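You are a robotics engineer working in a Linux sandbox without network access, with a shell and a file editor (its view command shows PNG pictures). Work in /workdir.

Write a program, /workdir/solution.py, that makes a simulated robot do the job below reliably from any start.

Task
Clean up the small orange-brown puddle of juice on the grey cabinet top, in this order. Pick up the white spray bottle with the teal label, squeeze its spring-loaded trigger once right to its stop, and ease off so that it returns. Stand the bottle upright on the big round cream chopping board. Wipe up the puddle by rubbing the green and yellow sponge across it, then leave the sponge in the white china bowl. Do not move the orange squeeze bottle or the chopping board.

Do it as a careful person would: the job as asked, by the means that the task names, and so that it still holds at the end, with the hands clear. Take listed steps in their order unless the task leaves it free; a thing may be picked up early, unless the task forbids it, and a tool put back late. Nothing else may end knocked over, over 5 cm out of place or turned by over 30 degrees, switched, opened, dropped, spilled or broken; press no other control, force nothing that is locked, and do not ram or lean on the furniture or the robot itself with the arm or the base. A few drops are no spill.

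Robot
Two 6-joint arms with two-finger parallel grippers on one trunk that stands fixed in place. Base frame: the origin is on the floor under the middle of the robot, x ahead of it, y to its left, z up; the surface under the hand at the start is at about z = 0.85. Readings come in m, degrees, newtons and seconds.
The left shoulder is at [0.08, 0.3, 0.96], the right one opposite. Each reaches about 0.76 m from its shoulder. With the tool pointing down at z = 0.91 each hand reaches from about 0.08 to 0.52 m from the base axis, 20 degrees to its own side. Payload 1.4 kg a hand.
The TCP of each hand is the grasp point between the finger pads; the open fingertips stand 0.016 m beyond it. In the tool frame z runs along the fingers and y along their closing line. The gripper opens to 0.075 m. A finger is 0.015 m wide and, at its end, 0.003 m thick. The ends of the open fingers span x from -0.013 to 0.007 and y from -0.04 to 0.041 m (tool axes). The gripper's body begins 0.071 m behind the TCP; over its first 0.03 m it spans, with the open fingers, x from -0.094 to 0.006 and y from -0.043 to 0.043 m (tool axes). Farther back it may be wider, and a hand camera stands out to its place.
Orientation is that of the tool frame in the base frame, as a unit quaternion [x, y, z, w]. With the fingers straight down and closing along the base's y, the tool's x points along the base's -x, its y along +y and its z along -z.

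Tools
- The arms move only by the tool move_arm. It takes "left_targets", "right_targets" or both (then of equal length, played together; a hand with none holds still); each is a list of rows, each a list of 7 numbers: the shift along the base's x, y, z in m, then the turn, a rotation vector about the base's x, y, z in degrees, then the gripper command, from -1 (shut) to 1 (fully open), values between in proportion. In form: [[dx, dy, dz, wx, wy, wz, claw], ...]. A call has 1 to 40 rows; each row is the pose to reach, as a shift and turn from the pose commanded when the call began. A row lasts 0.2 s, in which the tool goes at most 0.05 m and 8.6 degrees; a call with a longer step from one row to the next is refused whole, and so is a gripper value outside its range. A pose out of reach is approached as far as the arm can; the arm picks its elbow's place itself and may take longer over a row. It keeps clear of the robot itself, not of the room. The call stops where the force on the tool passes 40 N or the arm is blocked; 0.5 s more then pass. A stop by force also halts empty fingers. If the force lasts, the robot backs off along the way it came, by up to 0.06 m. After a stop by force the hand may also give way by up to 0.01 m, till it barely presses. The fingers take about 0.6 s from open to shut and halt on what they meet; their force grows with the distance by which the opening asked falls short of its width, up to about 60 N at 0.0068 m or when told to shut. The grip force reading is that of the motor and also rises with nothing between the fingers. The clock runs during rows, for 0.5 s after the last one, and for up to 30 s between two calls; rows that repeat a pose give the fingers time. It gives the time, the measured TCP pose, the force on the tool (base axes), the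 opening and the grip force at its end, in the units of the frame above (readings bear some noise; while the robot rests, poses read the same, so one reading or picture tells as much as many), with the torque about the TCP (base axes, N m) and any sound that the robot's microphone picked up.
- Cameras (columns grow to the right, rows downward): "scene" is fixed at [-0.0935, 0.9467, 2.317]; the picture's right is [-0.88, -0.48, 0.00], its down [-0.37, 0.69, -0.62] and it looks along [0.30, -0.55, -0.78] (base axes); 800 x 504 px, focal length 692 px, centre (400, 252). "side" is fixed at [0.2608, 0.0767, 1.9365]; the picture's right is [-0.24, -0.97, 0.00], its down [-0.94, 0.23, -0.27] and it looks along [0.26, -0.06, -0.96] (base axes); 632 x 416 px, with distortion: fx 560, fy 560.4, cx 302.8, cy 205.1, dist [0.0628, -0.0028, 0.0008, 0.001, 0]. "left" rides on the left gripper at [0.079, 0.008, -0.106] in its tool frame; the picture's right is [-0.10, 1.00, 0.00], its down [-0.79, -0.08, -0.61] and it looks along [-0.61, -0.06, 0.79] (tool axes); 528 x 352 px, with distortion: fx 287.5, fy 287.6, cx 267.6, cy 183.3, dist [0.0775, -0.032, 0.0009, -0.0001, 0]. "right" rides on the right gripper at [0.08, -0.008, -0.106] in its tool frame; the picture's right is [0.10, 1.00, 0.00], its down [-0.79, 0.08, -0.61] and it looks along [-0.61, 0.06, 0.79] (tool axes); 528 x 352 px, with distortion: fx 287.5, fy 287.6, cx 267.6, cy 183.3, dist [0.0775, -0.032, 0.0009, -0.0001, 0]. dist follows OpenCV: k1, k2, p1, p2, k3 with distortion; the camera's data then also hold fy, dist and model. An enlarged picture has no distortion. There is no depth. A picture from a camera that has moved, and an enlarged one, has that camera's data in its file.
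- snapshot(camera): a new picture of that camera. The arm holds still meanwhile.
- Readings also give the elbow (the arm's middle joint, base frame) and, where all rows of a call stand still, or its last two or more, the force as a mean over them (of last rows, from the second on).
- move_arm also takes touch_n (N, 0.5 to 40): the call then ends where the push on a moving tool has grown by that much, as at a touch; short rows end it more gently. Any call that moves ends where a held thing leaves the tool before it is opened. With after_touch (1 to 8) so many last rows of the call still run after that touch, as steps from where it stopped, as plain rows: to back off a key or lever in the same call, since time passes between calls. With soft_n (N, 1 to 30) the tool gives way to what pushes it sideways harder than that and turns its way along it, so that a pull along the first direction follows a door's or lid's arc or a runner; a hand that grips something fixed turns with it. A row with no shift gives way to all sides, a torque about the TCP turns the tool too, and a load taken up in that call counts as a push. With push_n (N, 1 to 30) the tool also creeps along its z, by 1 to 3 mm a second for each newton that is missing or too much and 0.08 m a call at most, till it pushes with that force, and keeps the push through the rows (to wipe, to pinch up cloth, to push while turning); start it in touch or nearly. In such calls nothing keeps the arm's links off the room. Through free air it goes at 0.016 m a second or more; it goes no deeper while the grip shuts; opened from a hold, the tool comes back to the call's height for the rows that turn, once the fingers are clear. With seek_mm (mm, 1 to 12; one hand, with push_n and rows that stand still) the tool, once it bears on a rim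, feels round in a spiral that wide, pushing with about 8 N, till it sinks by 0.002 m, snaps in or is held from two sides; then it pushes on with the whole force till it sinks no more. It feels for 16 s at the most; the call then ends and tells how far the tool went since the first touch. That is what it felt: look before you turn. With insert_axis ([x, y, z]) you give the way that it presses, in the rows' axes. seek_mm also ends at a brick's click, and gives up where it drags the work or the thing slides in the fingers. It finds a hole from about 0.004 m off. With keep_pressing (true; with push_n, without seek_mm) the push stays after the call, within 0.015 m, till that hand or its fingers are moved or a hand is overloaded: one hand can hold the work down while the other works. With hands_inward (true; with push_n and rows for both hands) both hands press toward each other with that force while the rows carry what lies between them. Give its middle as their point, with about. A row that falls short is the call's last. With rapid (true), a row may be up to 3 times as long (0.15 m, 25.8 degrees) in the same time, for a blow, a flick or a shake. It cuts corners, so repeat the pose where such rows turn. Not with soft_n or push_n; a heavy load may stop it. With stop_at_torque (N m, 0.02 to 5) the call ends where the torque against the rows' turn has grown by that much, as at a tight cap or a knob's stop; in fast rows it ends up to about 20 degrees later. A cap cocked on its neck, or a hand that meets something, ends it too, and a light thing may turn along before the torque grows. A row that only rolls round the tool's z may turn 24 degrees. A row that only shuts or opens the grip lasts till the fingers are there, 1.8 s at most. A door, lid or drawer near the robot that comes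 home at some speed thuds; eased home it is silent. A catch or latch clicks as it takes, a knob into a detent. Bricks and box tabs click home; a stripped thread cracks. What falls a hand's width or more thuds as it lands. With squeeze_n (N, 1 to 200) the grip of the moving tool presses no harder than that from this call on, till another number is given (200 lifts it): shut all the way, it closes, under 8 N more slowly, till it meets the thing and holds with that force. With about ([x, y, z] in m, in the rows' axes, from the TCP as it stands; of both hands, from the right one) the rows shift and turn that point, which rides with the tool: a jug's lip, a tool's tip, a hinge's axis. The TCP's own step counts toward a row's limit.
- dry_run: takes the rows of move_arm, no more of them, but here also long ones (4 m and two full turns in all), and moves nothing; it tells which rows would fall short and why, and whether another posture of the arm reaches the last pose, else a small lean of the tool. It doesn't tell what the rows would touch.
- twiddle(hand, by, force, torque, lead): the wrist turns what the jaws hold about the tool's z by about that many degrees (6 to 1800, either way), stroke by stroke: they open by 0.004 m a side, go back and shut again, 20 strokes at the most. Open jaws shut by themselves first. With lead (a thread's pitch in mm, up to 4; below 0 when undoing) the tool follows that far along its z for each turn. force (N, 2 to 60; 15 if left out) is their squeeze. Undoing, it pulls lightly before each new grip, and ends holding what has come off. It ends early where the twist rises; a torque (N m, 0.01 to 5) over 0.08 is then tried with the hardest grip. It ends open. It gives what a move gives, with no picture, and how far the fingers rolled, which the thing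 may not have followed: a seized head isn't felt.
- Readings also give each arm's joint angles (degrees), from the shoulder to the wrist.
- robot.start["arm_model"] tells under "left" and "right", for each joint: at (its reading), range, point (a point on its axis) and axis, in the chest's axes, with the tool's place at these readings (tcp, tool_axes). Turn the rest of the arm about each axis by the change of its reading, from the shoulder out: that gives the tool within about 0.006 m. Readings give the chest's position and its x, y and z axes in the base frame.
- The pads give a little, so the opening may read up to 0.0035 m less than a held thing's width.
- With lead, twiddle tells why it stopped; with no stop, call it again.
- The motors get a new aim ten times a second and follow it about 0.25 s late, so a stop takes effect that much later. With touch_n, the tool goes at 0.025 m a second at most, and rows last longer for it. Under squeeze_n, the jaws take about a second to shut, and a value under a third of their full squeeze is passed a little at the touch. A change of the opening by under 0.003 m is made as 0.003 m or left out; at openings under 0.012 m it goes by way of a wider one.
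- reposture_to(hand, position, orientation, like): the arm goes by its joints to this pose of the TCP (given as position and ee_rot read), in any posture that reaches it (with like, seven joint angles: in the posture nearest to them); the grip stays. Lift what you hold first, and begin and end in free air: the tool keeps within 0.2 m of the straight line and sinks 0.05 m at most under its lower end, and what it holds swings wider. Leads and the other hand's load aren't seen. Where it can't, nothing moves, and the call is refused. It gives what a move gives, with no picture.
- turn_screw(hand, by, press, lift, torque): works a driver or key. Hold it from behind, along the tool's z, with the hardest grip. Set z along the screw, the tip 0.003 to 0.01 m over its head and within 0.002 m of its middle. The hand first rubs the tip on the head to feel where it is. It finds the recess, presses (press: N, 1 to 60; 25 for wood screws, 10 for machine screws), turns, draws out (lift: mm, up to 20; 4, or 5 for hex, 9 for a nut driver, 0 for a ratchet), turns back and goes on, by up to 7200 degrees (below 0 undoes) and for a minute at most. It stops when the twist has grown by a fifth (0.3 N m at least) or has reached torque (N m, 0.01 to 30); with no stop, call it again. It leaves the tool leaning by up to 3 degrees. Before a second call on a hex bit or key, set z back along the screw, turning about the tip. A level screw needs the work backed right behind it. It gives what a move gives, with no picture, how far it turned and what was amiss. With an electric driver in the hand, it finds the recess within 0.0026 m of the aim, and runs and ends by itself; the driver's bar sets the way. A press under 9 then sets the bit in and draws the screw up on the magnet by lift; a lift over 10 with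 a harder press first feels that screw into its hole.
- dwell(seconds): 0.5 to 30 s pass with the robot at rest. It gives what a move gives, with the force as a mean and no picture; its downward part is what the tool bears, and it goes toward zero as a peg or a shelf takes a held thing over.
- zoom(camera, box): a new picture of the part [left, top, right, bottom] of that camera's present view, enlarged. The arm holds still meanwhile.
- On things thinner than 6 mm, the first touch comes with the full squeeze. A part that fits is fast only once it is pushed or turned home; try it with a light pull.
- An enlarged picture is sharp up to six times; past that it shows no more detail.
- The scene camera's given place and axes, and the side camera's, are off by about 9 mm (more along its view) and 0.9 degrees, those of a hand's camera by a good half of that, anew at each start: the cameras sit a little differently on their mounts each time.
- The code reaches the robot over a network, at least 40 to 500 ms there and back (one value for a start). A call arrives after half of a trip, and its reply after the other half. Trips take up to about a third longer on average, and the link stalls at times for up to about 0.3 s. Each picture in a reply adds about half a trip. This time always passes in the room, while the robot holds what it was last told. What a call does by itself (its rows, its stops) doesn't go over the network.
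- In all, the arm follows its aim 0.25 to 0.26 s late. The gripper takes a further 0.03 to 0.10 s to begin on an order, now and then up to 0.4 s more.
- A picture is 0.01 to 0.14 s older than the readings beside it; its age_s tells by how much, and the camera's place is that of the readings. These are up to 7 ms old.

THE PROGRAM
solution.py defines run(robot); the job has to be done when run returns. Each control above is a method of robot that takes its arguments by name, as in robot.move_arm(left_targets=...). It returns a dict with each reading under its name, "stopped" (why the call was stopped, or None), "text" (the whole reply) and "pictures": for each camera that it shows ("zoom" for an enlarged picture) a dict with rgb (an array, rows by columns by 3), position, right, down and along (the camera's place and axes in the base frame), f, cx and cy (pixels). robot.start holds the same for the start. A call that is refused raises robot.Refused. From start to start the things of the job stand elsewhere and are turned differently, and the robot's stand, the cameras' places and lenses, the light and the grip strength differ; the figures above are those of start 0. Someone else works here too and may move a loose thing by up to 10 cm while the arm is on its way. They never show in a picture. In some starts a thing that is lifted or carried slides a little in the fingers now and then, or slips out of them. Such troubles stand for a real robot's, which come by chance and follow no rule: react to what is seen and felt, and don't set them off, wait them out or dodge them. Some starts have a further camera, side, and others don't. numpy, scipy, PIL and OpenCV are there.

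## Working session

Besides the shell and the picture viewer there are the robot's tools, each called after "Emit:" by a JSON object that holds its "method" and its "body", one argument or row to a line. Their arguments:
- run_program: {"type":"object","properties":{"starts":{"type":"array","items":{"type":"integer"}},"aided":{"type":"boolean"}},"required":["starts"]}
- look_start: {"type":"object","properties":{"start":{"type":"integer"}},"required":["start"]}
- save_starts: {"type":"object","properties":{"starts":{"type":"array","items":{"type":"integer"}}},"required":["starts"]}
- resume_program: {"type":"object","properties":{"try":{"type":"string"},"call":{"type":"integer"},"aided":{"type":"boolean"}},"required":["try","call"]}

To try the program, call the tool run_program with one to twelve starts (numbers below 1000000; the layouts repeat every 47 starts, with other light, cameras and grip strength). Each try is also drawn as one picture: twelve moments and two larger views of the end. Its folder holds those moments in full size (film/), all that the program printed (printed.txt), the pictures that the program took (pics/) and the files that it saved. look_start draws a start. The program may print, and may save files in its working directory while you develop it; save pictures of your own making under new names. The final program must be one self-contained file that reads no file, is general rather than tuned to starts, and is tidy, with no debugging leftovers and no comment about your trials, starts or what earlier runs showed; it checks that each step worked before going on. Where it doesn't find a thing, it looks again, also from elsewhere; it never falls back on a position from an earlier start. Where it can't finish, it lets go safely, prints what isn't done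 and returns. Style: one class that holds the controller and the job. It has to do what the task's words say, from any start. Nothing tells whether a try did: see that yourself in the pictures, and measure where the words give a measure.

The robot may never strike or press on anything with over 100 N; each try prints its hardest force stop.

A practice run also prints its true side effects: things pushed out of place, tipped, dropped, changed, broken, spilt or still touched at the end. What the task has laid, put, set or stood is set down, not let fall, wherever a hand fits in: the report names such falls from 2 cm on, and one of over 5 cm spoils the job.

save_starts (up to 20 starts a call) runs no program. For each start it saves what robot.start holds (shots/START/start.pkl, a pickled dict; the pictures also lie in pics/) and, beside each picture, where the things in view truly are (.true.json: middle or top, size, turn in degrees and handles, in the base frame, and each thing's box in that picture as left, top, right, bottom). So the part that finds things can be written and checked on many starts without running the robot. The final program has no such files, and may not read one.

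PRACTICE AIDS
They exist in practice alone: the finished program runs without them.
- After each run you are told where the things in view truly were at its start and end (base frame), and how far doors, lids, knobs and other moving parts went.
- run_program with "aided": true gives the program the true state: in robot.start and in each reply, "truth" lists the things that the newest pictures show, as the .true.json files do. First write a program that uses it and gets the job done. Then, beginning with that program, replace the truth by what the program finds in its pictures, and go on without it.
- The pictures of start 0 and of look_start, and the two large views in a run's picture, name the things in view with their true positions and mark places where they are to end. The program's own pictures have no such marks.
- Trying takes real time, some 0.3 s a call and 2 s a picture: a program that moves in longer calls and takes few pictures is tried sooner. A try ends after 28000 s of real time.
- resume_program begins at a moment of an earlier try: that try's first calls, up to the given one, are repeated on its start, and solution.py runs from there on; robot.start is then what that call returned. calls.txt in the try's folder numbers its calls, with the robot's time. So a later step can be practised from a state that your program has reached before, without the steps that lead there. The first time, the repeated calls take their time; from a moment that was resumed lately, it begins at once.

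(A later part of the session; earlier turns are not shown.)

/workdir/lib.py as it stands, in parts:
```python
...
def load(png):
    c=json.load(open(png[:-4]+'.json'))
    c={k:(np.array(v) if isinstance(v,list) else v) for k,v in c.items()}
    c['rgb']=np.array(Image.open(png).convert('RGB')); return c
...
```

```bash
cd /workdir && cat core0.py && cat exp.py
```

```text
import numpy as np, json
from scipy.spatial.transform import Rotation as Rot
TOP=0.85
def frame(h,p,r=0.0):
    return Rot.from_euler('ZYZ',[h,90+p,r],degrees=True).as_matrix()
def dirv(h): return np.array([np.cos(np.radians(h)),np.sin(np.radians(h)),0])
L1,L2,L3,BEND=0.264,0.2523,0.074,np.radians(13.77)
K=np.array([80,80,80,10,10,10.]); np.set_printoptions(suppress=True,linewidth=200)
OFF=np.array([0.044,0,0.1663])
BASE={'left':np.array([0.06,0.3,0.96]),'right':np.array([0.06,-0.3,0.96])}
def fk(hand,q):
    psi,a,e,w,y,r=q; th=a+e+w
    rad=0.02+L1*np.sin(a)+L2*np.sin(a+e-BEND)+L3*np.sin(th); z=L1*np.cos(a)+L2*np.cos(a+e-BEND)+L3*np.cos(th)
    R=Rot.from_euler('ZYX',[psi,th,y]).as_matrix()@Rot.from_euler('Z',r).as_matrix()
    return BASE[hand]+[rad*np.cos(psi),rad*np.sin(psi),z]+R@OFF,R
def ik(hand,p,R):
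    W=p-R@OFF-BASE[hand]; psi=np.arctan2(W[1],W[0]); M=Rot.from_euler('Z',-psi).as_matrix()@R
    th=np.arctan2(M[0,2],M[2,2])%(2*np.pi); y=-np.arcsin(M[1,2]); r=np.arctan2(M[1,0],M[1,1])
    u=np.hypot(*W[:2])-0.02-L3*np.sin(th); v=W[2]-L3*np.cos(th)
    k=np.arccos((u*u+v*v-L1*L1-L2*L2)/(2*L1*L2)); a=np.arctan2(u,v)-np.arctan2(L2*np.sin(k),L1+L2*np.cos(k))
    return np.array([psi,a,k+BEND,th-a-k-BEND,y,r])
def proj(c,p):
    d=np.asarray(p)-c['position']
    return np.array([c['cx']+c['f']*d@c['right']/(d@c['along']),c['cy']+c['f']*d@c['down']/(d@c['along'])]), d@c['along']
class C:
    def __init__(s,robot):
        s.r=robot; s.now=robot.start; s.claw={h:2*s.now[h+'_grip_width']/0.075-1 if s.now[h+'_gripper_force']<3 else -1 for h in BASE}; s.aim={h:s.pose(h) for h in BASE}; s.T={}; s.tr(robot.start)
        s.f=open('log.txt','w'); s.rec=[]; s.cmd=dict(s.aim); s.load={h:0 for h in BASE}; s.bias={h:np.zeros(6) for h in BASE}; s.cams={}
    def log(s,*a): print(*a,file=s.f,flush=True)
    def tr(s,o):
        for t in o.get('truth',[]): s.T[t['name']]=t
    def pose(s,h): return np.array(s.now[h+'_position']),Rot.from_quat(s.now[h+'_ee_rot']).as_matrix()
    def q(s,h):
        j=np.radians(s.now[h+'_joint angles']); k=1 if h=='right' else -1
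        return np.array([k*j[0],j[1],j[3],j[4],k*(j[5]-np.pi/2),k*j[6]])
    def comp(s,h,p,R,load):
        q=ik(h,p,R); J=np.array([(fk(h,q+d)[0]-fk(h,q-d)[0])/2e-4 for d in np.eye(6)*1e-4])
        return fk(h,q+J[:,2]*load/K+s.bias[h])
    def follow(s,h,poses,load=None,**kw):
        l0=s.load[h]; l1=l0 if load is None else load; s.load[h]=l1
        cm=[s.comp(h,p,R,l0+(l1-l0)*(k+1)/len(poses)) for k,(p,R) in enumerate(poses)]
        for i in range(0,len(poses),40):
            p0,R0=s.cmd[h]; ch=cm[i:i+40]; goal=poses[i:i+40][-1]
            rows=[[*map(float,p-p0),*map(float,Rot.from_matrix(R@R0.T).as_rotvec(degrees=True)),float(np.clip(s.claw[h],-1,1))] for p,R in ch]
            o=s.r.move_arm(**{h+'_targets':rows},**kw); s.now=o; s.tr(o)
            ex=[l for l in o['text'].split('\n') if not l.startswith(('left_','right_','chest','time_s')) and 'allow a turn' not in l]
            p,R=s.pose(h)
            s.log(o['time_s'],h[0],p,'err',np.round((p-goal[0])*1000,1),'dq',np.round(np.degrees(ik(h,*ch[-1])-s.q(h)),1),'F',o[h+'_ft_force'],'w',o[h+'_grip_width'],o[h+'_gripper_force'],o['stopped'] or '',ex or '')
            if o['stopped'] or any('out of reach' in l for l in ex):
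                s.aim[h]=s.cmd[h]=s.pose(h); return False
            s.aim[h]=goal; s.cmd[h]=ch[-1]
        return True
    def settle(s,h,g=1):
        s.bias[h]+=g*(ik(h,*s.aim[h])-s.q(h)); s.follow(h,[s.aim[h]]*2)
    def line(s,h,p,R=None,step=0.02,turn=6,hold=0,**kw):
        p0,R0=s.aim[h]; R=R0 if R is None else R; p=np.array(p,float)
        w=Rot.from_matrix(R@R0.T).as_rotvec(); n=int(max(1,np.ceil(np.linalg.norm(p-p0)/step),np.ceil(np.degrees(np.linalg.norm(w))/turn)))
        P=[(p0+(p-p0)*k/n,Rot.from_rotvec(w*k/n).as_matrix()@R0) for k in range(1,n+1)]
        return s.follow(h,P+[P[-1]]*hold,**kw)
    def shift(s,h,d,**kw): return s.line(h,s.aim[h][0]+d,**kw)
    def joint(s,h,p,R):
        q0,q1=ik(h,*s.aim[h]),ik(h,np.array(p),R); s.log('q',np.round(np.degrees(q1)))
        n=int(np.ceil(np.degrees(np.abs(q1-q0)).sum()/7))+1
        return s.follow(h,[fk(h,q0+(q1-q0)*k/n) for k in range(1,n+1)])
    def grip(s,h,w,**kw):
        s.claw[h]=2*w/0.075-1; return s.follow(h,[s.aim[h]]*2,**kw)
    def keep(s,o,cam):
        s.tr(o); s.rec.append(dict(cam=cam,truth=dict(s.T),now={k:v for k,v in s.now.items() if k.startswith(('left_','right_'))})); json.dump(s.rec,open('rec.json','w'))
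    def snap(s,cam):
        o=s.r.snapshot(camera=cam); s.keep(o,cam); return o['pictures'][cam]
    def zoom(s,cam,p,r):
        if cam not in s.cams: s.cams[cam]=s.r.start['pictures'].get(cam) or s.snap(cam)
        c=s.cams[cam]
        u,d=proj(c,p); h=r*c['f']/d; H,W=c['rgb'].shape[:2]
        o=s.r.zoom(camera=cam,box=[max(0,int(u[0]-h)),max(0,int(u[1]-h)),min(W,int(u[0]+h)),min(H,int(u[1]+h))]); s.keep(o,cam+'zoom')
    def bottle(s):
        b,t=s.T['spray bottle'],s.T['spray bottle trigger']
        y=np.array(t['axis']); y/=np.linalg.norm(y); d=np.array(t['pivot'])-b['centre']
        B=Rot.align_vectors([y,d/np.linalg.norm(d)],[[0,1,0],np.array([0.0328,0,0.113])/np.hypot(0.0328,0.113)])[0].as_matrix()
        o=np.array(b['centre'])-B@[0.003,0,0.135]
        s.log('bottle',np.round(o,4),np.round(Rot.from_matrix(B).as_euler('ZYX',degrees=True),1),'tilt',b['tilt'],'trigger',t['now'])
        return o,B
def run(robot):
    c=C(robot)
    c.shift('left',[-0.05,0,0.05]); c.joint('left',[0.32,0.3,1.1],frame(0,20)); c.snap('left')
    c.shift('right',[-0.02,0.03,0.07])
    R=frame(-12,60); g=np.array([0.555,-0.243,0.874]); P=np.array([0.545,-0.125,0.85])
    c.joint('right',g+[0,0.0,0.1],R); c.settle('right'); c.snap('right')
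    c.line('right',g+[0,0.0,0.045],R); c.settle('right'); c.snap('right')
    c.line('right',g,R,step=0.006); c.settle('right'); c.snap('right'); c.zoom('scene',g,0.1)
    c.grip('right',0,squeeze_n=12); c.snap('right'); c.zoom('scene',g,0.1); c.log(c.T['sponge'])
    c.shift('right',[0,0,0.04],step=0.01)
    c.line('right',[P[0],P[1]-0.07,0.9]); c.settle('right')
    c.line('right',[P[0],P[1]-0.07,0.874],step=0.005,load=-3); c.zoom('scene',P,0.1); c.log(c.T['sponge'])
    for k in range(2):
        c.line('right',[P[0],P[1]+0.05,0.874],step=0.012); c.zoom('scene',P,0.1); c.zoom('side',P,0.1); c.log(c.T['sponge'])
        c.line('right',[P[0],P[1]-0.09,0.874],step=0.012); c.zoom('scene',P,0.1); c.log(c.T['sponge'])
    c.shift('right',[0,0,0.06],step=0.01,load=0); c.zoom('scene',P,0.1); c.snap('right')
    c.grip('right',0,squeeze_n=30); c.snap('right')
```

View /workdir/start0/pics/000_scene.png

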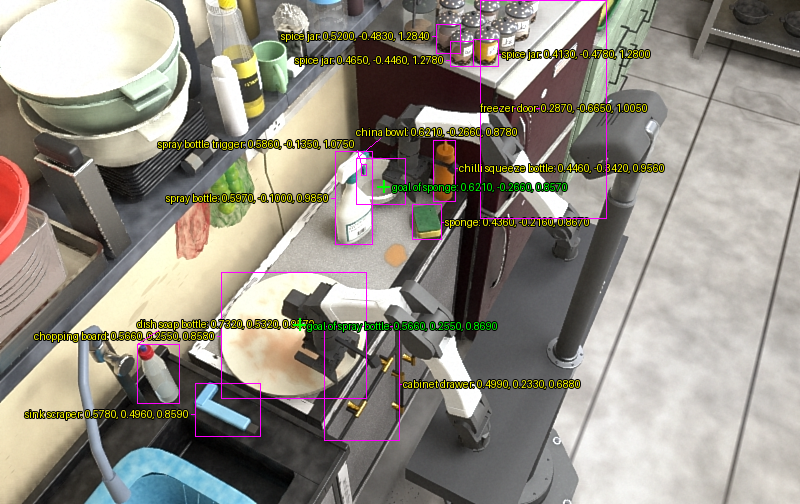

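```bash
cd /workdir && cat tv.py && cat t3.py && cat lib.py && cat mont.py && python - <<'E'
import json,glob,pickle
import numpy as np
for n in range(30):
    T={}
    for f in glob.glob(f'shots/{n}/pics/*.true.json'):
        d=json.load(open(f))
        for t in (d if isinstance(d,list) else d.get('things',d.get('truth'))): T[t['name']]=t
    if n==0: 
        for k,v in T.items(): print(k,{a:b for a,b in v.items() if a not in('name','box')})
    s=pickle.load(open(f'shots/{n}/start.pkl','rb'))
    def g(k):
        t=T.get(k); 
        if not t: return '-'
        c=t.get('centre') or t.get('top'); return '%.3f %.3f'%(c[0],c[1])+(' %4d'%t.get('yaw',t.get('turn',0)) if k in('spray bottle','sponge') else '')
    print(n,'| B',g('spray bottle'),'| S',g('sponge'),'| O',g('chilli squeeze bottle'),'| W',g('china bowl'),'| D',g('chopping board'),'| dr',g('cabinet drawer'),'| L %.2f R %.2f'%(s['left_position'][0],s['right_position'][0]))
E
```

```text
import sys,pickle,json,glob,time
exec(open('src/a_head.py').read()+open('src/c_vision.py').read())
np.set_printoptions(suppress=True,linewidth=200)
from PIL import Image
NM={'spray bottle':'spray bottle','sponge':'sponge','squeeze bottle':'chilli squeeze bottle','bowl':'china bowl','board':'chopping board'}
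def truth(s):
    th={}
    for f in glob.glob(f'shots/{s}/pics/*.true.json'):
        for t in json.load(open(f))['things']: th[t['name']]=t
    return th
def tpose(n,t):
    c=np.array(t['centre']); yaw=0
    if n=='spray bottle': yaw=t['yaw']+180; c=c-spin('Z',yaw)[:,0]*0.003
    if n=='sponge':
        if 'corners' in t:
            k=np.array(t['corners'])[:,:2]; es=[k[1]-k[0],k[2]-k[1]]; yaw=heading_of(max(es,key=np.linalg.norm))
        else: yaw=t['yaw']
    return c,yaw
def draw(im,v,sh,pose,col=(255,0,255)):
    p,_=outline(v,sh,pose)
    for u in project(v,carry(pose,p)): im[int(round(u[1])),int(round(u[0]))]=col
if __name__=='__main__':
  cam=sys.argv[1]
  for s in map(int,sys.argv[2:]):
    d=pickle.load(open(f'shots/{s}/start.pkl','rb')); th=truth(s)
    v=make_view(d['pictures'][cam]); v['grey']=top_colour(v); im=v['rgb'].copy(); line=f"{s:2d} {v['grey'].astype(int)}"; t0=time.time(); ref=None
    for n,sh in SHAPES.items():
        sc,pose=search(v,sh,[(UP*(TOP+(0.016 if n=='sponge' else 0)),np.eye(3))])
        if pose is None: line+=' | none'; continue
        c,yaw=tpose(n,th[NM[n]]); e=(pose[0]-c)[:2]*1000; m=180 if n=='sponge' else 360
        line+=f" | {sc:.2f} {e[0]:4.0f} {e[1]:4.0f}"+(f" {(heading_of(pose[1][:,0])-yaw+m/2)%m-m/2:3.0f}" if len(sh['headings'])>1 else '')
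        draw(im,v,sh,pose)
    print(line,f'{time.time()-t0:.1f}s',flush=True); Image.fromarray(im).save(f'v/det_{cam}_{s}.png')
from t2 import *
FING=dict(colour='dark',anchor=np.array([0,0,0.01]),grain=0.0015,parts=[('dark',finger_points(s,OPEN)) for s in (-1,1)])
def recs(run):
    r=json.load(open(f'runs/{run}/rec.json')); f=sorted(x for x in glob.glob(f'runs/{run}/pics/*.png') if '/000_' not in x); return dict(zip([x.split('/')[-1][:-4] for x in f],r))
rows=[]
for run,n,what in (('005_start1','007_right','f'),('009_start1','005_left','f'),('006_start1','028_left','b'),('006_start1','033_left','b'),('006_start1','040_left','b'),('005_start1','012_right','b')):
    R=recs(run); 
    if n not in R: n=list(R)[0]
    r=R[n]; h=r['cam']; v=make_view(load(f'runs/{run}/pics/{n}.png'))
    tool=np.array(r['now'][h+'_position']),Rotation.from_quat(r['now'][h+'_ee_rot']).as_matrix()
    if what=='f':
        p,a=fit_outline(v,FING,tool,[.004]*3+[.4]*3); d=compose(inverse(tool),p); print(n,a,d[0]*1000,Rotation.from_matrix(d[1]).as_rotvec(degrees=True))
        rows.append(crop(v['rgb'],v,p,dict(FING,anchor=np.array([-.01,0,0])),.065,600))
    else:
        sh=SHAPES['spray bottle']; c,yaw=tpose('spray bottle',r['truth']['spray bottle']); p0=(c-0.135*UP,spin('Z',yaw))
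        sc,_,px=slide(v,sh,[p0],0.03)[0]; a=carry(p0,COLLAR); p=shifted(p0,v['place']+sight(v,px)*depth(v,a)-a)
        p,ag=fit_outline(v,sh,p,[.02]*3+[3,3,6]); print(n,sc,ag,p0[1].T@(carry(p,COLLAR)-a)*1000,Rotation.from_matrix(p0[1].T@p[1]).as_rotvec(degrees=True))
        rows.append(crop(v['rgb'],v,p,dict(sh,anchor=COLLAR+[.01,0,.01]),.055,600))
save('v/a.png',np.vstack([np.hstack(rows[:3]),np.hstack(rows[3:])]))
import json,numpy as np,cv2
from PIL import Image
def load(png):
    c=json.load(open(png[:-4]+'.json'))
    c={k:(np.array(v) if isinstance(v,list) else v) for k,v in c.items()}
    c['rgb']=np.array(Image.open(png).convert('RGB')); return c
def proj(c,P):
    d=np.asarray(P,float)-c['position']; z=d@c['along']; x=d@c['right']/z; y=d@c['down']/z
    if 'dist' in c:
        k1,k2,p1,p2,k3=c['dist']; r=x*x+y*y; s=1+k1*r+k2*r*r+k3*r**3
        x,y=x*s+2*p1*x*y+p2*(r+2*x*x),y*s+p1*(r+2*y*y)+2*p2*x*y
    return np.stack([c['cx']+c['f']*x,c['cy']+c.get('fy',c['f'])*y],-1)
def ortho(c,o,u,v,ur,vr,px,grid=0.01):
    a=np.arange(ur[0],ur[1],px); b=np.arange(vr[1],vr[0],-px)
    P=np.asarray(o)+a[None,:,None]*np.asarray(u)+b[:,None,None]*np.asarray(v)
    m=proj(c,P).astype(np.float32)-0.5
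    im=cv2.remap(c['rgb'],m[...,0],m[...,1],cv2.INTER_CUBIC)
    if grid:
        ov=im.copy()
        for g in np.arange(np.ceil(ur[0]/grid),ur[1]/grid):
            x=int(round((g*grid-ur[0])/px)); cv2.line(ov,(x,0),(x,len(b)),(255,0,0) if g==0 else (0,120,255),1); 
        for g in np.arange(np.ceil(vr[0]/grid),vr[1]/grid):
            y=int(round((vr[1]-g*grid)/px)); cv2.line(ov,(0,y),(len(a),y),(255,0,0) if g==0 else (0,120,255),1)
        im=cv2.addWeighted(im,0.7,ov,0.3,0)
        for g in np.arange(np.ceil(ur[0]/grid),ur[1]/grid): cv2.putText(im,str(int(round(g*grid*1000))),(int((g*grid-ur[0])/px)+1,10),0,0.35,(255,0,255))
        for g in np.arange(np.ceil(vr[0]/grid),vr[1]/grid): cv2.putText(im,str(int(round(g*grid*1000))),(1,int((vr[1]-g*grid)/px)-1),0,0.35,(255,0,255))
    return im
def save(f,*ims):
    h=max(i.shape[0] for i in ims)
    Image.fromarray(np.hstack([np.pad(i,((0,h-i.shape[0]),(0,4),(0,0))) for i in ims])).save(f)
import sys
from PIL import Image, ImageDraw
def mont(files,out,cols=3,w=660):
    ims=[Image.open(f).convert('RGB') for f in files]
    h=max(int(i.height*w/i.width) for i in ims)
    M=Image.new('RGB',(cols*w,h*((len(ims)+cols-1)//cols)))
    for k,(f,i) in enumerate(zip(files,ims)):
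        i=i.resize((w,int(i.height*w/i.width)),Image.LANCZOS); ImageDraw.Draw(i).text((3,3),f[-40:],fill=(255,0,0))
        M.paste(i,((k%cols)*w,(k//cols)*h))
    M.save(out)
if __name__=='__main__':
    mont(sys.argv[4:],sys.argv[1],int(sys.argv[2]),int(sys.argv[3]))
spray bottle {'centre': [0.597, -0.1, 0.985], 'size': [0.111, 0.058, 0.27], 'yaw': 72.0, 'tilt': 0, 'foot_top_z': [0.85, 1.12]}
spray bottle trigger {'centre': [0.586, -0.135, 1.075], 'handles': [[0.584, -0.142, 1.07]], 'moves': 'turns', 'axis': [0.95, -0.31, 0.0], 'pivot': [0.587, -0.131, 1.098], 'now': -0.0, 'shut_open': [0.0, 20.0]}
chopping board {'centre': [0.566, 0.255, 0.858], 'size': [0.356, 0.356, 0.016], 'yaw': 94.0, 'tilt': 0, 'foot_top_z': [0.85, 0.866]}
sponge {'centre': [0.436, -0.216, 0.867], 'corners': [[0.487, -0.233, 0.879], [0.432, -0.162, 0.879], [0.385, -0.199, 0.854], [0.44, -0.27, 0.879]], 'top_z': 0.883}
china bowl {'centre': [0.621, -0.266, 0.878], 'size': [0.155, 0.148, 0.056], 'yaw': 85.0, 'tilt': 0, 'foot_top_z': [0.85, 0.906]}
chilli squeeze bottle {'centre': [0.446, -0.342, 0.956], 'size': [0.054, 0.054, 0.211], 'yaw': 25.0, 'tilt': 1, 'foot_top_z': [0.85, 1.061]}
cabinet drawer {'centre': [0.499, 0.233, 0.688], 'handles': [[0.356, 0.233, 0.72]], 'moves': 'slides', 'axis': [-1.0, 0.0, 0.0], 'now': 0.0, 'shut_open': [0.0, 0.26]}
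sink scraper {'centre': [0.578, 0.496, 0.859], 'size': [0.064, 0.165, 0.018], 'yaw': -88.0, 'tilt': 0, 'foot_top_z': [0.85, 0.868]}
dish soap bottle {'centre': [0.732, 0.532, 0.957], 'size': [0.046, 0.046, 0.215], 'yaw': -40.0, 'tilt': 0, 'foot_top_z': [0.85, 1.065]}
spice jar {'centre': [0.413, -0.478, 1.28], 'size': [0.058, 0.058, 0.07], 'yaw': -118.0, 'tilt': 0, 'foot_top_z': [1.245, 1.315]}
freezer door {'centre': [0.287, -0.665, 1.005], 'handles': [[0.256, -0.449, 0.962]], 'moves': 'turns', 'axis': [0.0, 0.0, 1.0], 'pivot': [0.242, -0.928, 0.0], 'now': 0.0, 'shut_open': [0.0, 110.0]}
0 | B 0.597 -0.100   72 | S 0.436 -0.216    0 | O 0.446 -0.342 | W 0.621 -0.266 | D 0.566 0.255 | dr 0.499 0.233 | L 0.39 R 0.50
1 | B 0.698 -0.126 -163 | S 0.555 -0.243    0 | O 0.561 -0.388 | W 0.710 -0.367 | D 0.620 0.137 | dr 0.599 0.183 | L 0.40 R 0.40
2 | B 0.575 -0.127  -90 | S 0.486 -0.267    0 | O 0.482 -0.384 | W 0.693 -0.295 | D 0.535 0.135 | dr 0.499 0.183 | L 0.40 R 0.31
3 | B 0.645 -0.122  -80 | S 0.499 -0.299    0 | O 0.489 -0.403 | W 0.725 -0.355 | D 0.587 0.152 | dr 0.549 0.183 | L 0.40 R 0.40
4 | B 0.699 -0.043   11 | S 0.562 -0.223    0 | O 0.577 -0.322 | W 0.747 -0.312 | D 0.618 0.254 | dr 0.599 0.233 | L 0.40 R 0.40
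5 | B 0.686 -0.057 -153 | S 0.552 -0.219    0 | O 0.521 -0.358 | W 0.748 -0.325 | D 0.669 0.189 | dr 0.599 0.233 | L 0.40 R 0.30
6 | B 0.684 -0.083 -174 | S 0.535 -0.241    0 | O 0.531 -0.347 | W 0.717 -0.240 | D 0.654 0.226 | dr 0.599 0.233 | L 0.39 R 0.31
7 | B 0.697 -0.142   -1 | S 0.542 -0.277    0 | O 0.568 -0.395 | W 0.713 -0.328 | D 0.686 0.157 | dr 0.599 0.183 | L 0.39 R 0.40
8 | B 0.639 -0.115   38 | S 0.511 -0.269    0 | O 0.461 -0.377 | W 0.678 -0.314 | D 0.670 0.142 | dr 0.549 0.183 | L 0.40 R 0.31
9 | B 0.635 -0.061 -179 | S 0.517 -0.194    0 | O 0.495 -0.287 | W 0.688 -0.262 | D 0.640 0.224 | dr 0.549 0.233 | L 0.40 R 0.31
10 | B 0.689 -0.007 -175 | S 0.535 -0.128    0 | O 0.524 -0.269 | W 0.707 -0.256 | D 0.724 0.287 | dr 0.599 0.283 | L 0.40 R 0.39
11 | B 0.601 -0.107  178 | S 0.470 -0.235    0 | O 0.540 -0.355 | W 0.605 -0.230 | D 0.586 0.195 | dr 0.499 0.233 | L 0.24 R 0.40
12 | B 0.655 -0.080   11 | S 0.530 -0.238    0 | O 0.467 -0.359 | W 0.730 -0.282 | D 0.593 0.223 | dr 0.549 0.233 | L 0.40 R 0.31
13 | B 0.656 -0.072 -168 | S 0.481 -0.195    0 | O 0.477 -0.347 | W 0.673 -0.320 | D 0.636 0.211 | dr 0.549 0.233 | L 0.40 R 0.31
14 | B 0.695 -0.046 -168 | S 0.532 -0.175    0 | O 0.532 -0.257 | W 0.738 -0.220 | D 0.636 0.255 | dr 0.599 0.283 | L 0.40 R 0.39
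15 | B 0.648 -0.087   32 | S 0.561 -0.192    0 | O 0.504 -0.280 | W 0.712 -0.302 | D 0.643 0.213 | dr 0.549 0.233 | L 0.40 R 0.31
16 | B 0.611 -0.118  157 | S 0.465 -0.286    0 | O 0.502 -0.406 | W 0.694 -0.361 | D 0.588 0.166 | dr 0.499 0.183 | L 0.40 R 0.40
17 | B 0.649 -0.125  -63 | S 0.507 -0.254    0 | O 0.485 -0.407 | W 0.684 -0.355 | D 0.677 0.193 | dr 0.549 0.183 | L 0.40 R 0.40
18 | B 0.690 -0.091   45 | S 0.565 -0.210    0 | O 0.522 -0.310 | W 0.699 -0.253 | D 0.701 0.207 | dr 0.599 0.233 | L 0.40 R 0.31
19 | B 0.697 -0.077  129 | S 0.529 -0.207    0 | O 0.520 -0.304 | W 0.713 -0.320 | D 0.635 0.185 | dr 0.599 0.233 | L 0.40 R 0.31
20 | B 0.630 -0.100  -52 | S 0.490 -0.245    0 | O 0.465 -0.354 | W 0.704 -0.312 | D 0.646 0.224 | dr 0.549 0.233 | L 0.40 R 0.31
21 | B 0.641 -0.092    3 | S 0.502 -0.209    0 | O 0.527 -0.345 | W 0.684 -0.308 | D 0.654 0.232 | dr 0.549 0.233 | L 0.40 R 0.31
22 | B 0.625 -0.077  -90 | S 0.491 -0.232    0 | O 0.474 -0.347 | W 0.685 -0.294 | D 0.661 0.203 | dr 0.549 0.233 | L 0.40 R 0.30
23 | B 0.575 -0.127  -90 | S 0.423 -0.333    0 | O 0.552 -0.404 | W 0.605 -0.280 | D 0.546 0.174 | dr 0.499 0.183 | L 0.31 R 0.31
24 | B 0.640 -0.141  149 | S 0.560 -0.265    0 | O 0.540 -0.391 | W 0.746 -0.311 | D 0.596 0.160 | dr 0.549 0.183 | L 0.39 R 0.40
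25 | B 0.647 -0.064   89 | S 0.478 -0.210    0 | O 0.463 -0.303 | W 0.650 -0.223 | D 0.602 0.278 | dr 0.549 0.283 | L 0.40 R 0.30
26 | B 0.632 -0.057 -134 | S 0.479 -0.198    0 | O 0.492 -0.315 | W 0.722 -0.281 | D 0.643 0.228 | dr 0.549 0.233 | L 0.40 R 0.31
27 | B 0.654 0.031   -3 | S 0.509 -0.195    0 | O 0.517 -0.309 | W 0.684 -0.248 | D 0.620 0.255 | dr 0.549 0.233 | L 0.40 R 0.31
28 | B 0.647 -0.082  -26 | S 0.521 -0.247    0 | O 0.480 -0.360 | W 0.700 -0.250 | D 0.606 0.193 | dr 0.549 0.233 | L 0.40 R 0.31
29 | B 0.639 -0.121   70 | S 0.492 -0.274    0 | O 0.530 -0.405 | W 0.735 -0.329 | D 0.566 0.187 | dr 0.549 0.183 | L 0.40 R 0.39
```

```bash
cd /workdir && ls runs runs/008_start1 runs/008_start1/pics | head -120; cat runs/008_start1/log.txt | cut -c1-260 | head -70
```

```text
runs:
003_start1
003_start3
004_start1
005_start1
006_start1
007_start1
008_start1
009_start1

runs/008_start1:
calls.txt
film
film.png
log.txt
pics
printed.txt
rec.json
solution.py

runs/008_start1/pics:
041_scene.json
041_scene.png
bottle [ 0.5883 -0.0079  0.9111] [55.9  0.6 -0.9] tilt 1 trigger -0.0
[0.064] {} 54.7 0.064 0.3 [0.5838, 0.0014, 1.1686] None None -0.0
[0.046] {} 56.6 0.0534 48.3 [0.5842, 0.0019, 1.1695] None click 20.0
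[0.07] {} 58.0 0.0704 0.2 [0.5842, 0.0011, 1.1697] None None -0.0
[0] {} 59.9 0.0532 49.6 [0.5844, 0.0019, 1.171] None click 20.0
[0.07] {} 61.2 0.0702 0.1 [0.584, 0.0014, 1.1705] None None -0.0
[0] {'squeeze_n': 40} 63.0 0.053 39.0 [0.584, 0.0022, 1.171] None click 20.0
[0.07] {'squeeze_n': 200} 64.9 0.0701 0.1 [0.5832, 0.0017, 1.1706] None None -0.0
[0.062] {} 66.9 0.0632 8.3 [0.5816, -0.0019, 1.1518] stopped in row 1 (left hand): the held thing left the tool; the commanded pose is now the measured one click -0.0
[0.058] {} 68.5 0.0563 15.3 [0.5814, -0.0036, 1.1276] stopped in row 1 (left hand): the held thing left the tool; the commanded pose is now the measured one click 13.8
[0.054] {} 70.2 0.0554 17.1 [0.5812, -0.0038, 1.1271] None None 15.5
[0.05] {} 72.1 0.0532 30.1 [0.581, -0.0038, 1.127] None None 20.0
[0.046] {} 73.8 0.053 49.1 [0.581, -0.0038, 1.1267] None None 20.0
[0.07] {} 75.1 0.07 0.0 [0.5801, -0.0047, 1.1249] None None -0.0
[0.046, 0.046, 0.046] {} 76.8 0.053 49.5 [0.5803, -0.0042, 1.1249] None click 20.0
[0.07] {} 78.2 0.0701 0.1 [0.5796, -0.005, 1.1234] None None -0.0
[0.064, 0.06, 0.056, 0.052, 0.046] {} 81.1 0.053 49.9 [0.5799, -0.0045, 1.123] None click 20.0
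[0.075] {} 82.5 0.075 0.1 [0.5796, -0.0057, 1.122] None None -0.0
```

```bash
cd /workdir && ls runs/006_start1/pics/*.png | xargs -n1 basename | tr '\n' ' '; cat runs/006_start1/log.txt | cut -c1-240 | head -70
```

```text
000_left.png 000_right.png 000_scene.png 000_side.png 007_right.png 012_right.png 014_right.png 020_zoom.png 025_zoom.png 028_left.png 033_left.png 034_zoom.png 035_zoom.png 036_right.png 040_left.png 041_zoom.png 042_zoom.png 043_right.png 052_left.png 053_zoom.png 054_right.png 057_left.png bottle [ 0.6946 -0.1267  0.85  ] [16.8  0.2  0.1] tilt 0 trigger -0.0
[-0.0267007  -0.10552326  0.15104264 -0.00373206 -0.04574822  0.08685957] [ 0.00066398 -0.00003975 -0.00005975]
[-0.00359263 -0.04484763  0.0796322   0.03537427  0.05667238  0.12414298] [0.00052153 0.00009399 0.00000171]
1.6 l [0.3476 0.3028 0.9349] err [ 2.3 -0.1 -1.7] dq [ 0.  -0.5  0.2  0.4  0.1  0. ] F [6.1, 0.5, 1.5] w 0.075 0.0  
q [  0. -31. 124.   7.  -0.   0.]
6.6 l [0.4201 0.3006 1.1504] err [0.1 0.6 0.4] dq [-0.1 -0.2  0.6 -0.8  0.   0. ] F [4.0, 2.7, 3.4] w 0.075 0.1  
8.4 r [ 0.3504 -0.2672  0.9326] err [ 2.4 -0.4 -2. ] dq [ 0.2 -0.6  0.3  0.3  0.2  0.4] F [4.2, -0.7, 0.1] w 0.075 0.1  
q [14. 14. 91. -1. -2. -1.]
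12.3 r [ 0.5966 -0.1579  1.0948] err [-2.2 -2.4 -8.2] dq [ 0.2 -0.  -0.4 -1.  -0.1 -0.2] F [1.0, -0.5, -0.7] w 0.075 0.3  
16.0 r [ 0.6927 -0.1282  1.1086] err [-1.9 -1.5  5.6] dq [ 0.1  1.  -0.9  0.7  0.3 -0.1] F [-10.8, -2.7, -4.5] w 0.075 0.0  
17.3 r [ 0.6946 -0.1269  1.1013] err [ 0.  -0.2 -1.7] dq [ 0.3  1.  -1.3  1.   0.7 -0.2] F [-7.2, -2.0, -2.0] w 0.075 0.0  
18.7 r [ 0.6953 -0.1262  1.1026] err [ 0.7  0.5 -0.4] dq [ 0.2  0.7 -0.9  0.8  0.4 -0.3] F [-6.2, -1.8, -3.7] w 0.075 0.1  
[-0.01597391  0.01908999 -0.06758893  0.09880351 -0.17709999 -0.01782648] [ 0.00004421 -0.0004     -0.00005421]
[ 0.05870274 -0.00130869 -0.08053182  0.09372781  0.13526387 -0.02466907] [ 0.0001508  -0.00023243 -0.00031005]
21.2 r [ 0.694  -0.1224  1.1029] err [-0.6  4.3 -0.1] dq [-0.1  0.7 -0.6  0.4  0.6 -0.7] F [-5.1, -1.0, 0.3] w 0.0239 50.0  
bottle [ 0.6955 -0.1294  0.85  ] [18.   0.2 -1. ] tilt 1 trigger -0.0
24.1 r [ 0.6943 -0.1242  1.1056] err [-0.3  2.5  2.6] dq [-0.2 -2.  -0.9 -5.2  0.1 -0.6] F [-2.6, -0.2, -2.4] w 0.0239 49.5  
bottle [ 0.6955 -0.1294  0.85  ] [18.   0.2 -1. ] tilt 1 trigger -0.0
26.2 r [ 0.6914 -0.1256  1.1335] err [ -3.2   1.1 -19.5] dq [-0.1 -2.3 -3.4 -7.8  0.2 -0.4] F [-12.8, -2.5, -14.0] w 0.0239 49.9  
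bottle [ 0.6781 -0.1364  0.8775] [18.   3.5 -1.3] tilt 4 trigger -0.0
27.6 r [ 0.6929 -0.1265  1.1427] err [ -1.7   0.2 -10.3] dq [-0.1 -2.3 -4.2 -8.6  0.  -0.5] F [-6.2, -1.6, -11.2] w 0.0239 49.9  
bottle [ 0.6867 -0.1352  0.8852] [18.1  1.9 -1.3] tilt 3 trigger -0.0
29.0 r [ 0.6942 -0.126   1.1589] err [-0.4  0.7  5.9] dq [-0.3 -3.2 -1.5 -9.9 -0.1 -0.3] F [3.7, 1.9, -5.2] w 0.0239 50.2  
bottle [ 0.6985 -0.135   0.9011] [18.1 -0.4 -1.9] tilt 2 trigger -0.0
33.7 r [ 0.5894 -0.0035  1.167 ] err [ 9.4 -3.5 -6. ] dq [ 0.2 -3.8 -2.4 -8.4 -1.6 -0.4] F [4.2, 1.9, -3.2] w 0.0239 50.1  
bottle [ 0.5921 -0.009   0.911 ] [54.7  0.3 -0.7] tilt 1 trigger -0.0
35.1 r [0.5838 0.0012 1.1676] err [ 3.8  1.2 -5.4] dq [ 0.3 -5.1 -1.1 -8.9 -1.5 -0.2] F [9.9, 2.5, -3.2] w 0.0239 50.2  
bottle [ 0.588  -0.0056  0.91  ] [56.   0.2 -0.5] tilt 1 trigger -0.0
q [-24.   2. 133. -55.  10.  -2.]
41.1 l [0.4944 0.079  1.0989] err [1.6 2.5 3.8] dq [-0.3  0.4  0.4 -0.5  0.2 -0.1] F [0.4, 1.0, 2.1] w 0.075 0.0  
43.6 l [0.5479 0.0408 1.1098] err [-2.   2.8  2. ] dq [-0.2  0.6 -0.7  0.4 -0.2  0.2] F [-7.9, 4.3, -1.3] w 0.075 0.0  
44.9 l [0.55   0.0379 1.1072] err [ 0.1 -0.1 -0.6] dq [-0.2  0.5 -0.7  0.6 -0.2  0.4] F [-2.8, 3.0, -1.0] w 0.075 0.1  
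46.2 l [0.55   0.0379 1.1074] err [ 0.1 -0.1 -0.4] dq [-0.2  0.3 -0.7  0.9 -0.3  0.7] F [-3.7, 2.4, -0.7] w 0.075 0.0  
bottle [ 0.5865 -0.0068  0.9111] [56.   0.7 -0.6] tilt 1 trigger -0.0
51.9 l [0.589  0.0098 1.1169] err [-1.7 -0.7 -0. ] dq [-0.1  0.7 -1.   0.5 -0.2  0.7] F [-9.7, 3.7, -2.3] w 0.0749 0.0  
53.2 l [0.5909 0.0101 1.1176] err [ 0.2 -0.4  0.7] dq [ 0.   0.8 -0.7  0.2 -0.1  0.3] F [-6.9, 2.7, -0.8] w 0.0749 0.0  
bottle [ 0.601  -0.0167  0.9141] [53.9  0.5 -2.3] tilt 2 trigger -0.0
57.5 l [0.5919 0.0112 1.1184] err [1.2 0.7 1.5] dq [-0.2  0.7 -0.5 -0.1 -0.   0.3] F [-5.4, 2.9, -1.0] w 0.0638 0.0  
bottle [ 0.6014 -0.0155  0.9141] [53.9  0.  -2.2] tilt 2 trigger -0.0
58.9 l [0.5921 0.0113 1.1185] err [1.4 0.8 1.6] dq [-0.1  0.7 -0.5 -0.1  0.3  0.2] F [-5.0, 3.2, -0.8] w 0.0578 0.0  
bottle [ 0.6014 -0.0155  0.9141] [53.9  0.  -2.2] tilt 2 trigger -0.0
60.3 l [0.5923 0.0115 1.1185] err [1.6 1.  1.6] dq [-0.2  0.7 -0.5  0.   0.2  0.2] F [-5.3, 2.7, -0.5] w 0.0541 1.1  
bottle [ 0.6014 -0.0155  0.9141] [53.9  0.  -2.2] tilt 2 trigger -0.0
61.7 l [0.592  0.0103 1.1184] err [ 1.3 -0.2  1.5] dq [ 0.   0.7 -0.5  0.   0.2  0.1] F [-5.6, 2.5, -0.4] w 0.0503 0.7  
bottle [ 0.6014 -0.0155  0.9141] [53.9  0.  -2.2] tilt 2 trigger -0.0
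63.0 l [0.5913 0.0091 1.1186] err [ 0.6 -1.4  1.7] dq [ 0.1  0.7 -0.5  0.1 -0.   0.2] F [-3.8, 2.6, -0.2] w 0.0463 0.1  
bottle [ 0.5961 -0.0075  0.9151] [56.  -0.2 -1.8] tilt 2 trigger -0.0
64.6 l [0.5918 0.0094 1.1182] err [ 1.1 -1.1  1.3] dq [ 0.   0.6 -0.4  0.  -0.1  0.1] F [-4.0, 1.9, -0.4] w 0.0422 0.1  
bottle [ 0.5961 -0.0075  0.9151] [56.  -0.2 -1.8] tilt 2 trigger -0.0
68.1 l [0.5873 0.0019 1.1182] err [-3.4 -8.6  1.3] dq [ 0.5  0.5 -0.4  0.1 -1.3 -0.1] F [-4.1, 0.1, 0.5] w 0.0748 0.1  
bottle [ 0.5977 -0.0089  0.9161] [56.  -0.2 -2.1] tilt 2 trigger -0.0
```

```bash
cd /workdir && P=runs/006_start1/pics; python mont.py v/a.png 3 600 $P/007_right.png $P/012_right.png $P/025_zoom.png $P/028_left.png $P/033_left.png $P/034_zoom.png $P/040_left.png $P/041_zoom.png $P/042_zoom.png; ls runs/007_start1/pics/*.png | xargs -n1 basename | tr '\n' ' '
```

```text
034_scene.png 037_left.png 040_left.png 041_scene.png 042_zoom.png 043_right.png 053_left.png 054_zoom.png 055_right.png 057_left.png 
```

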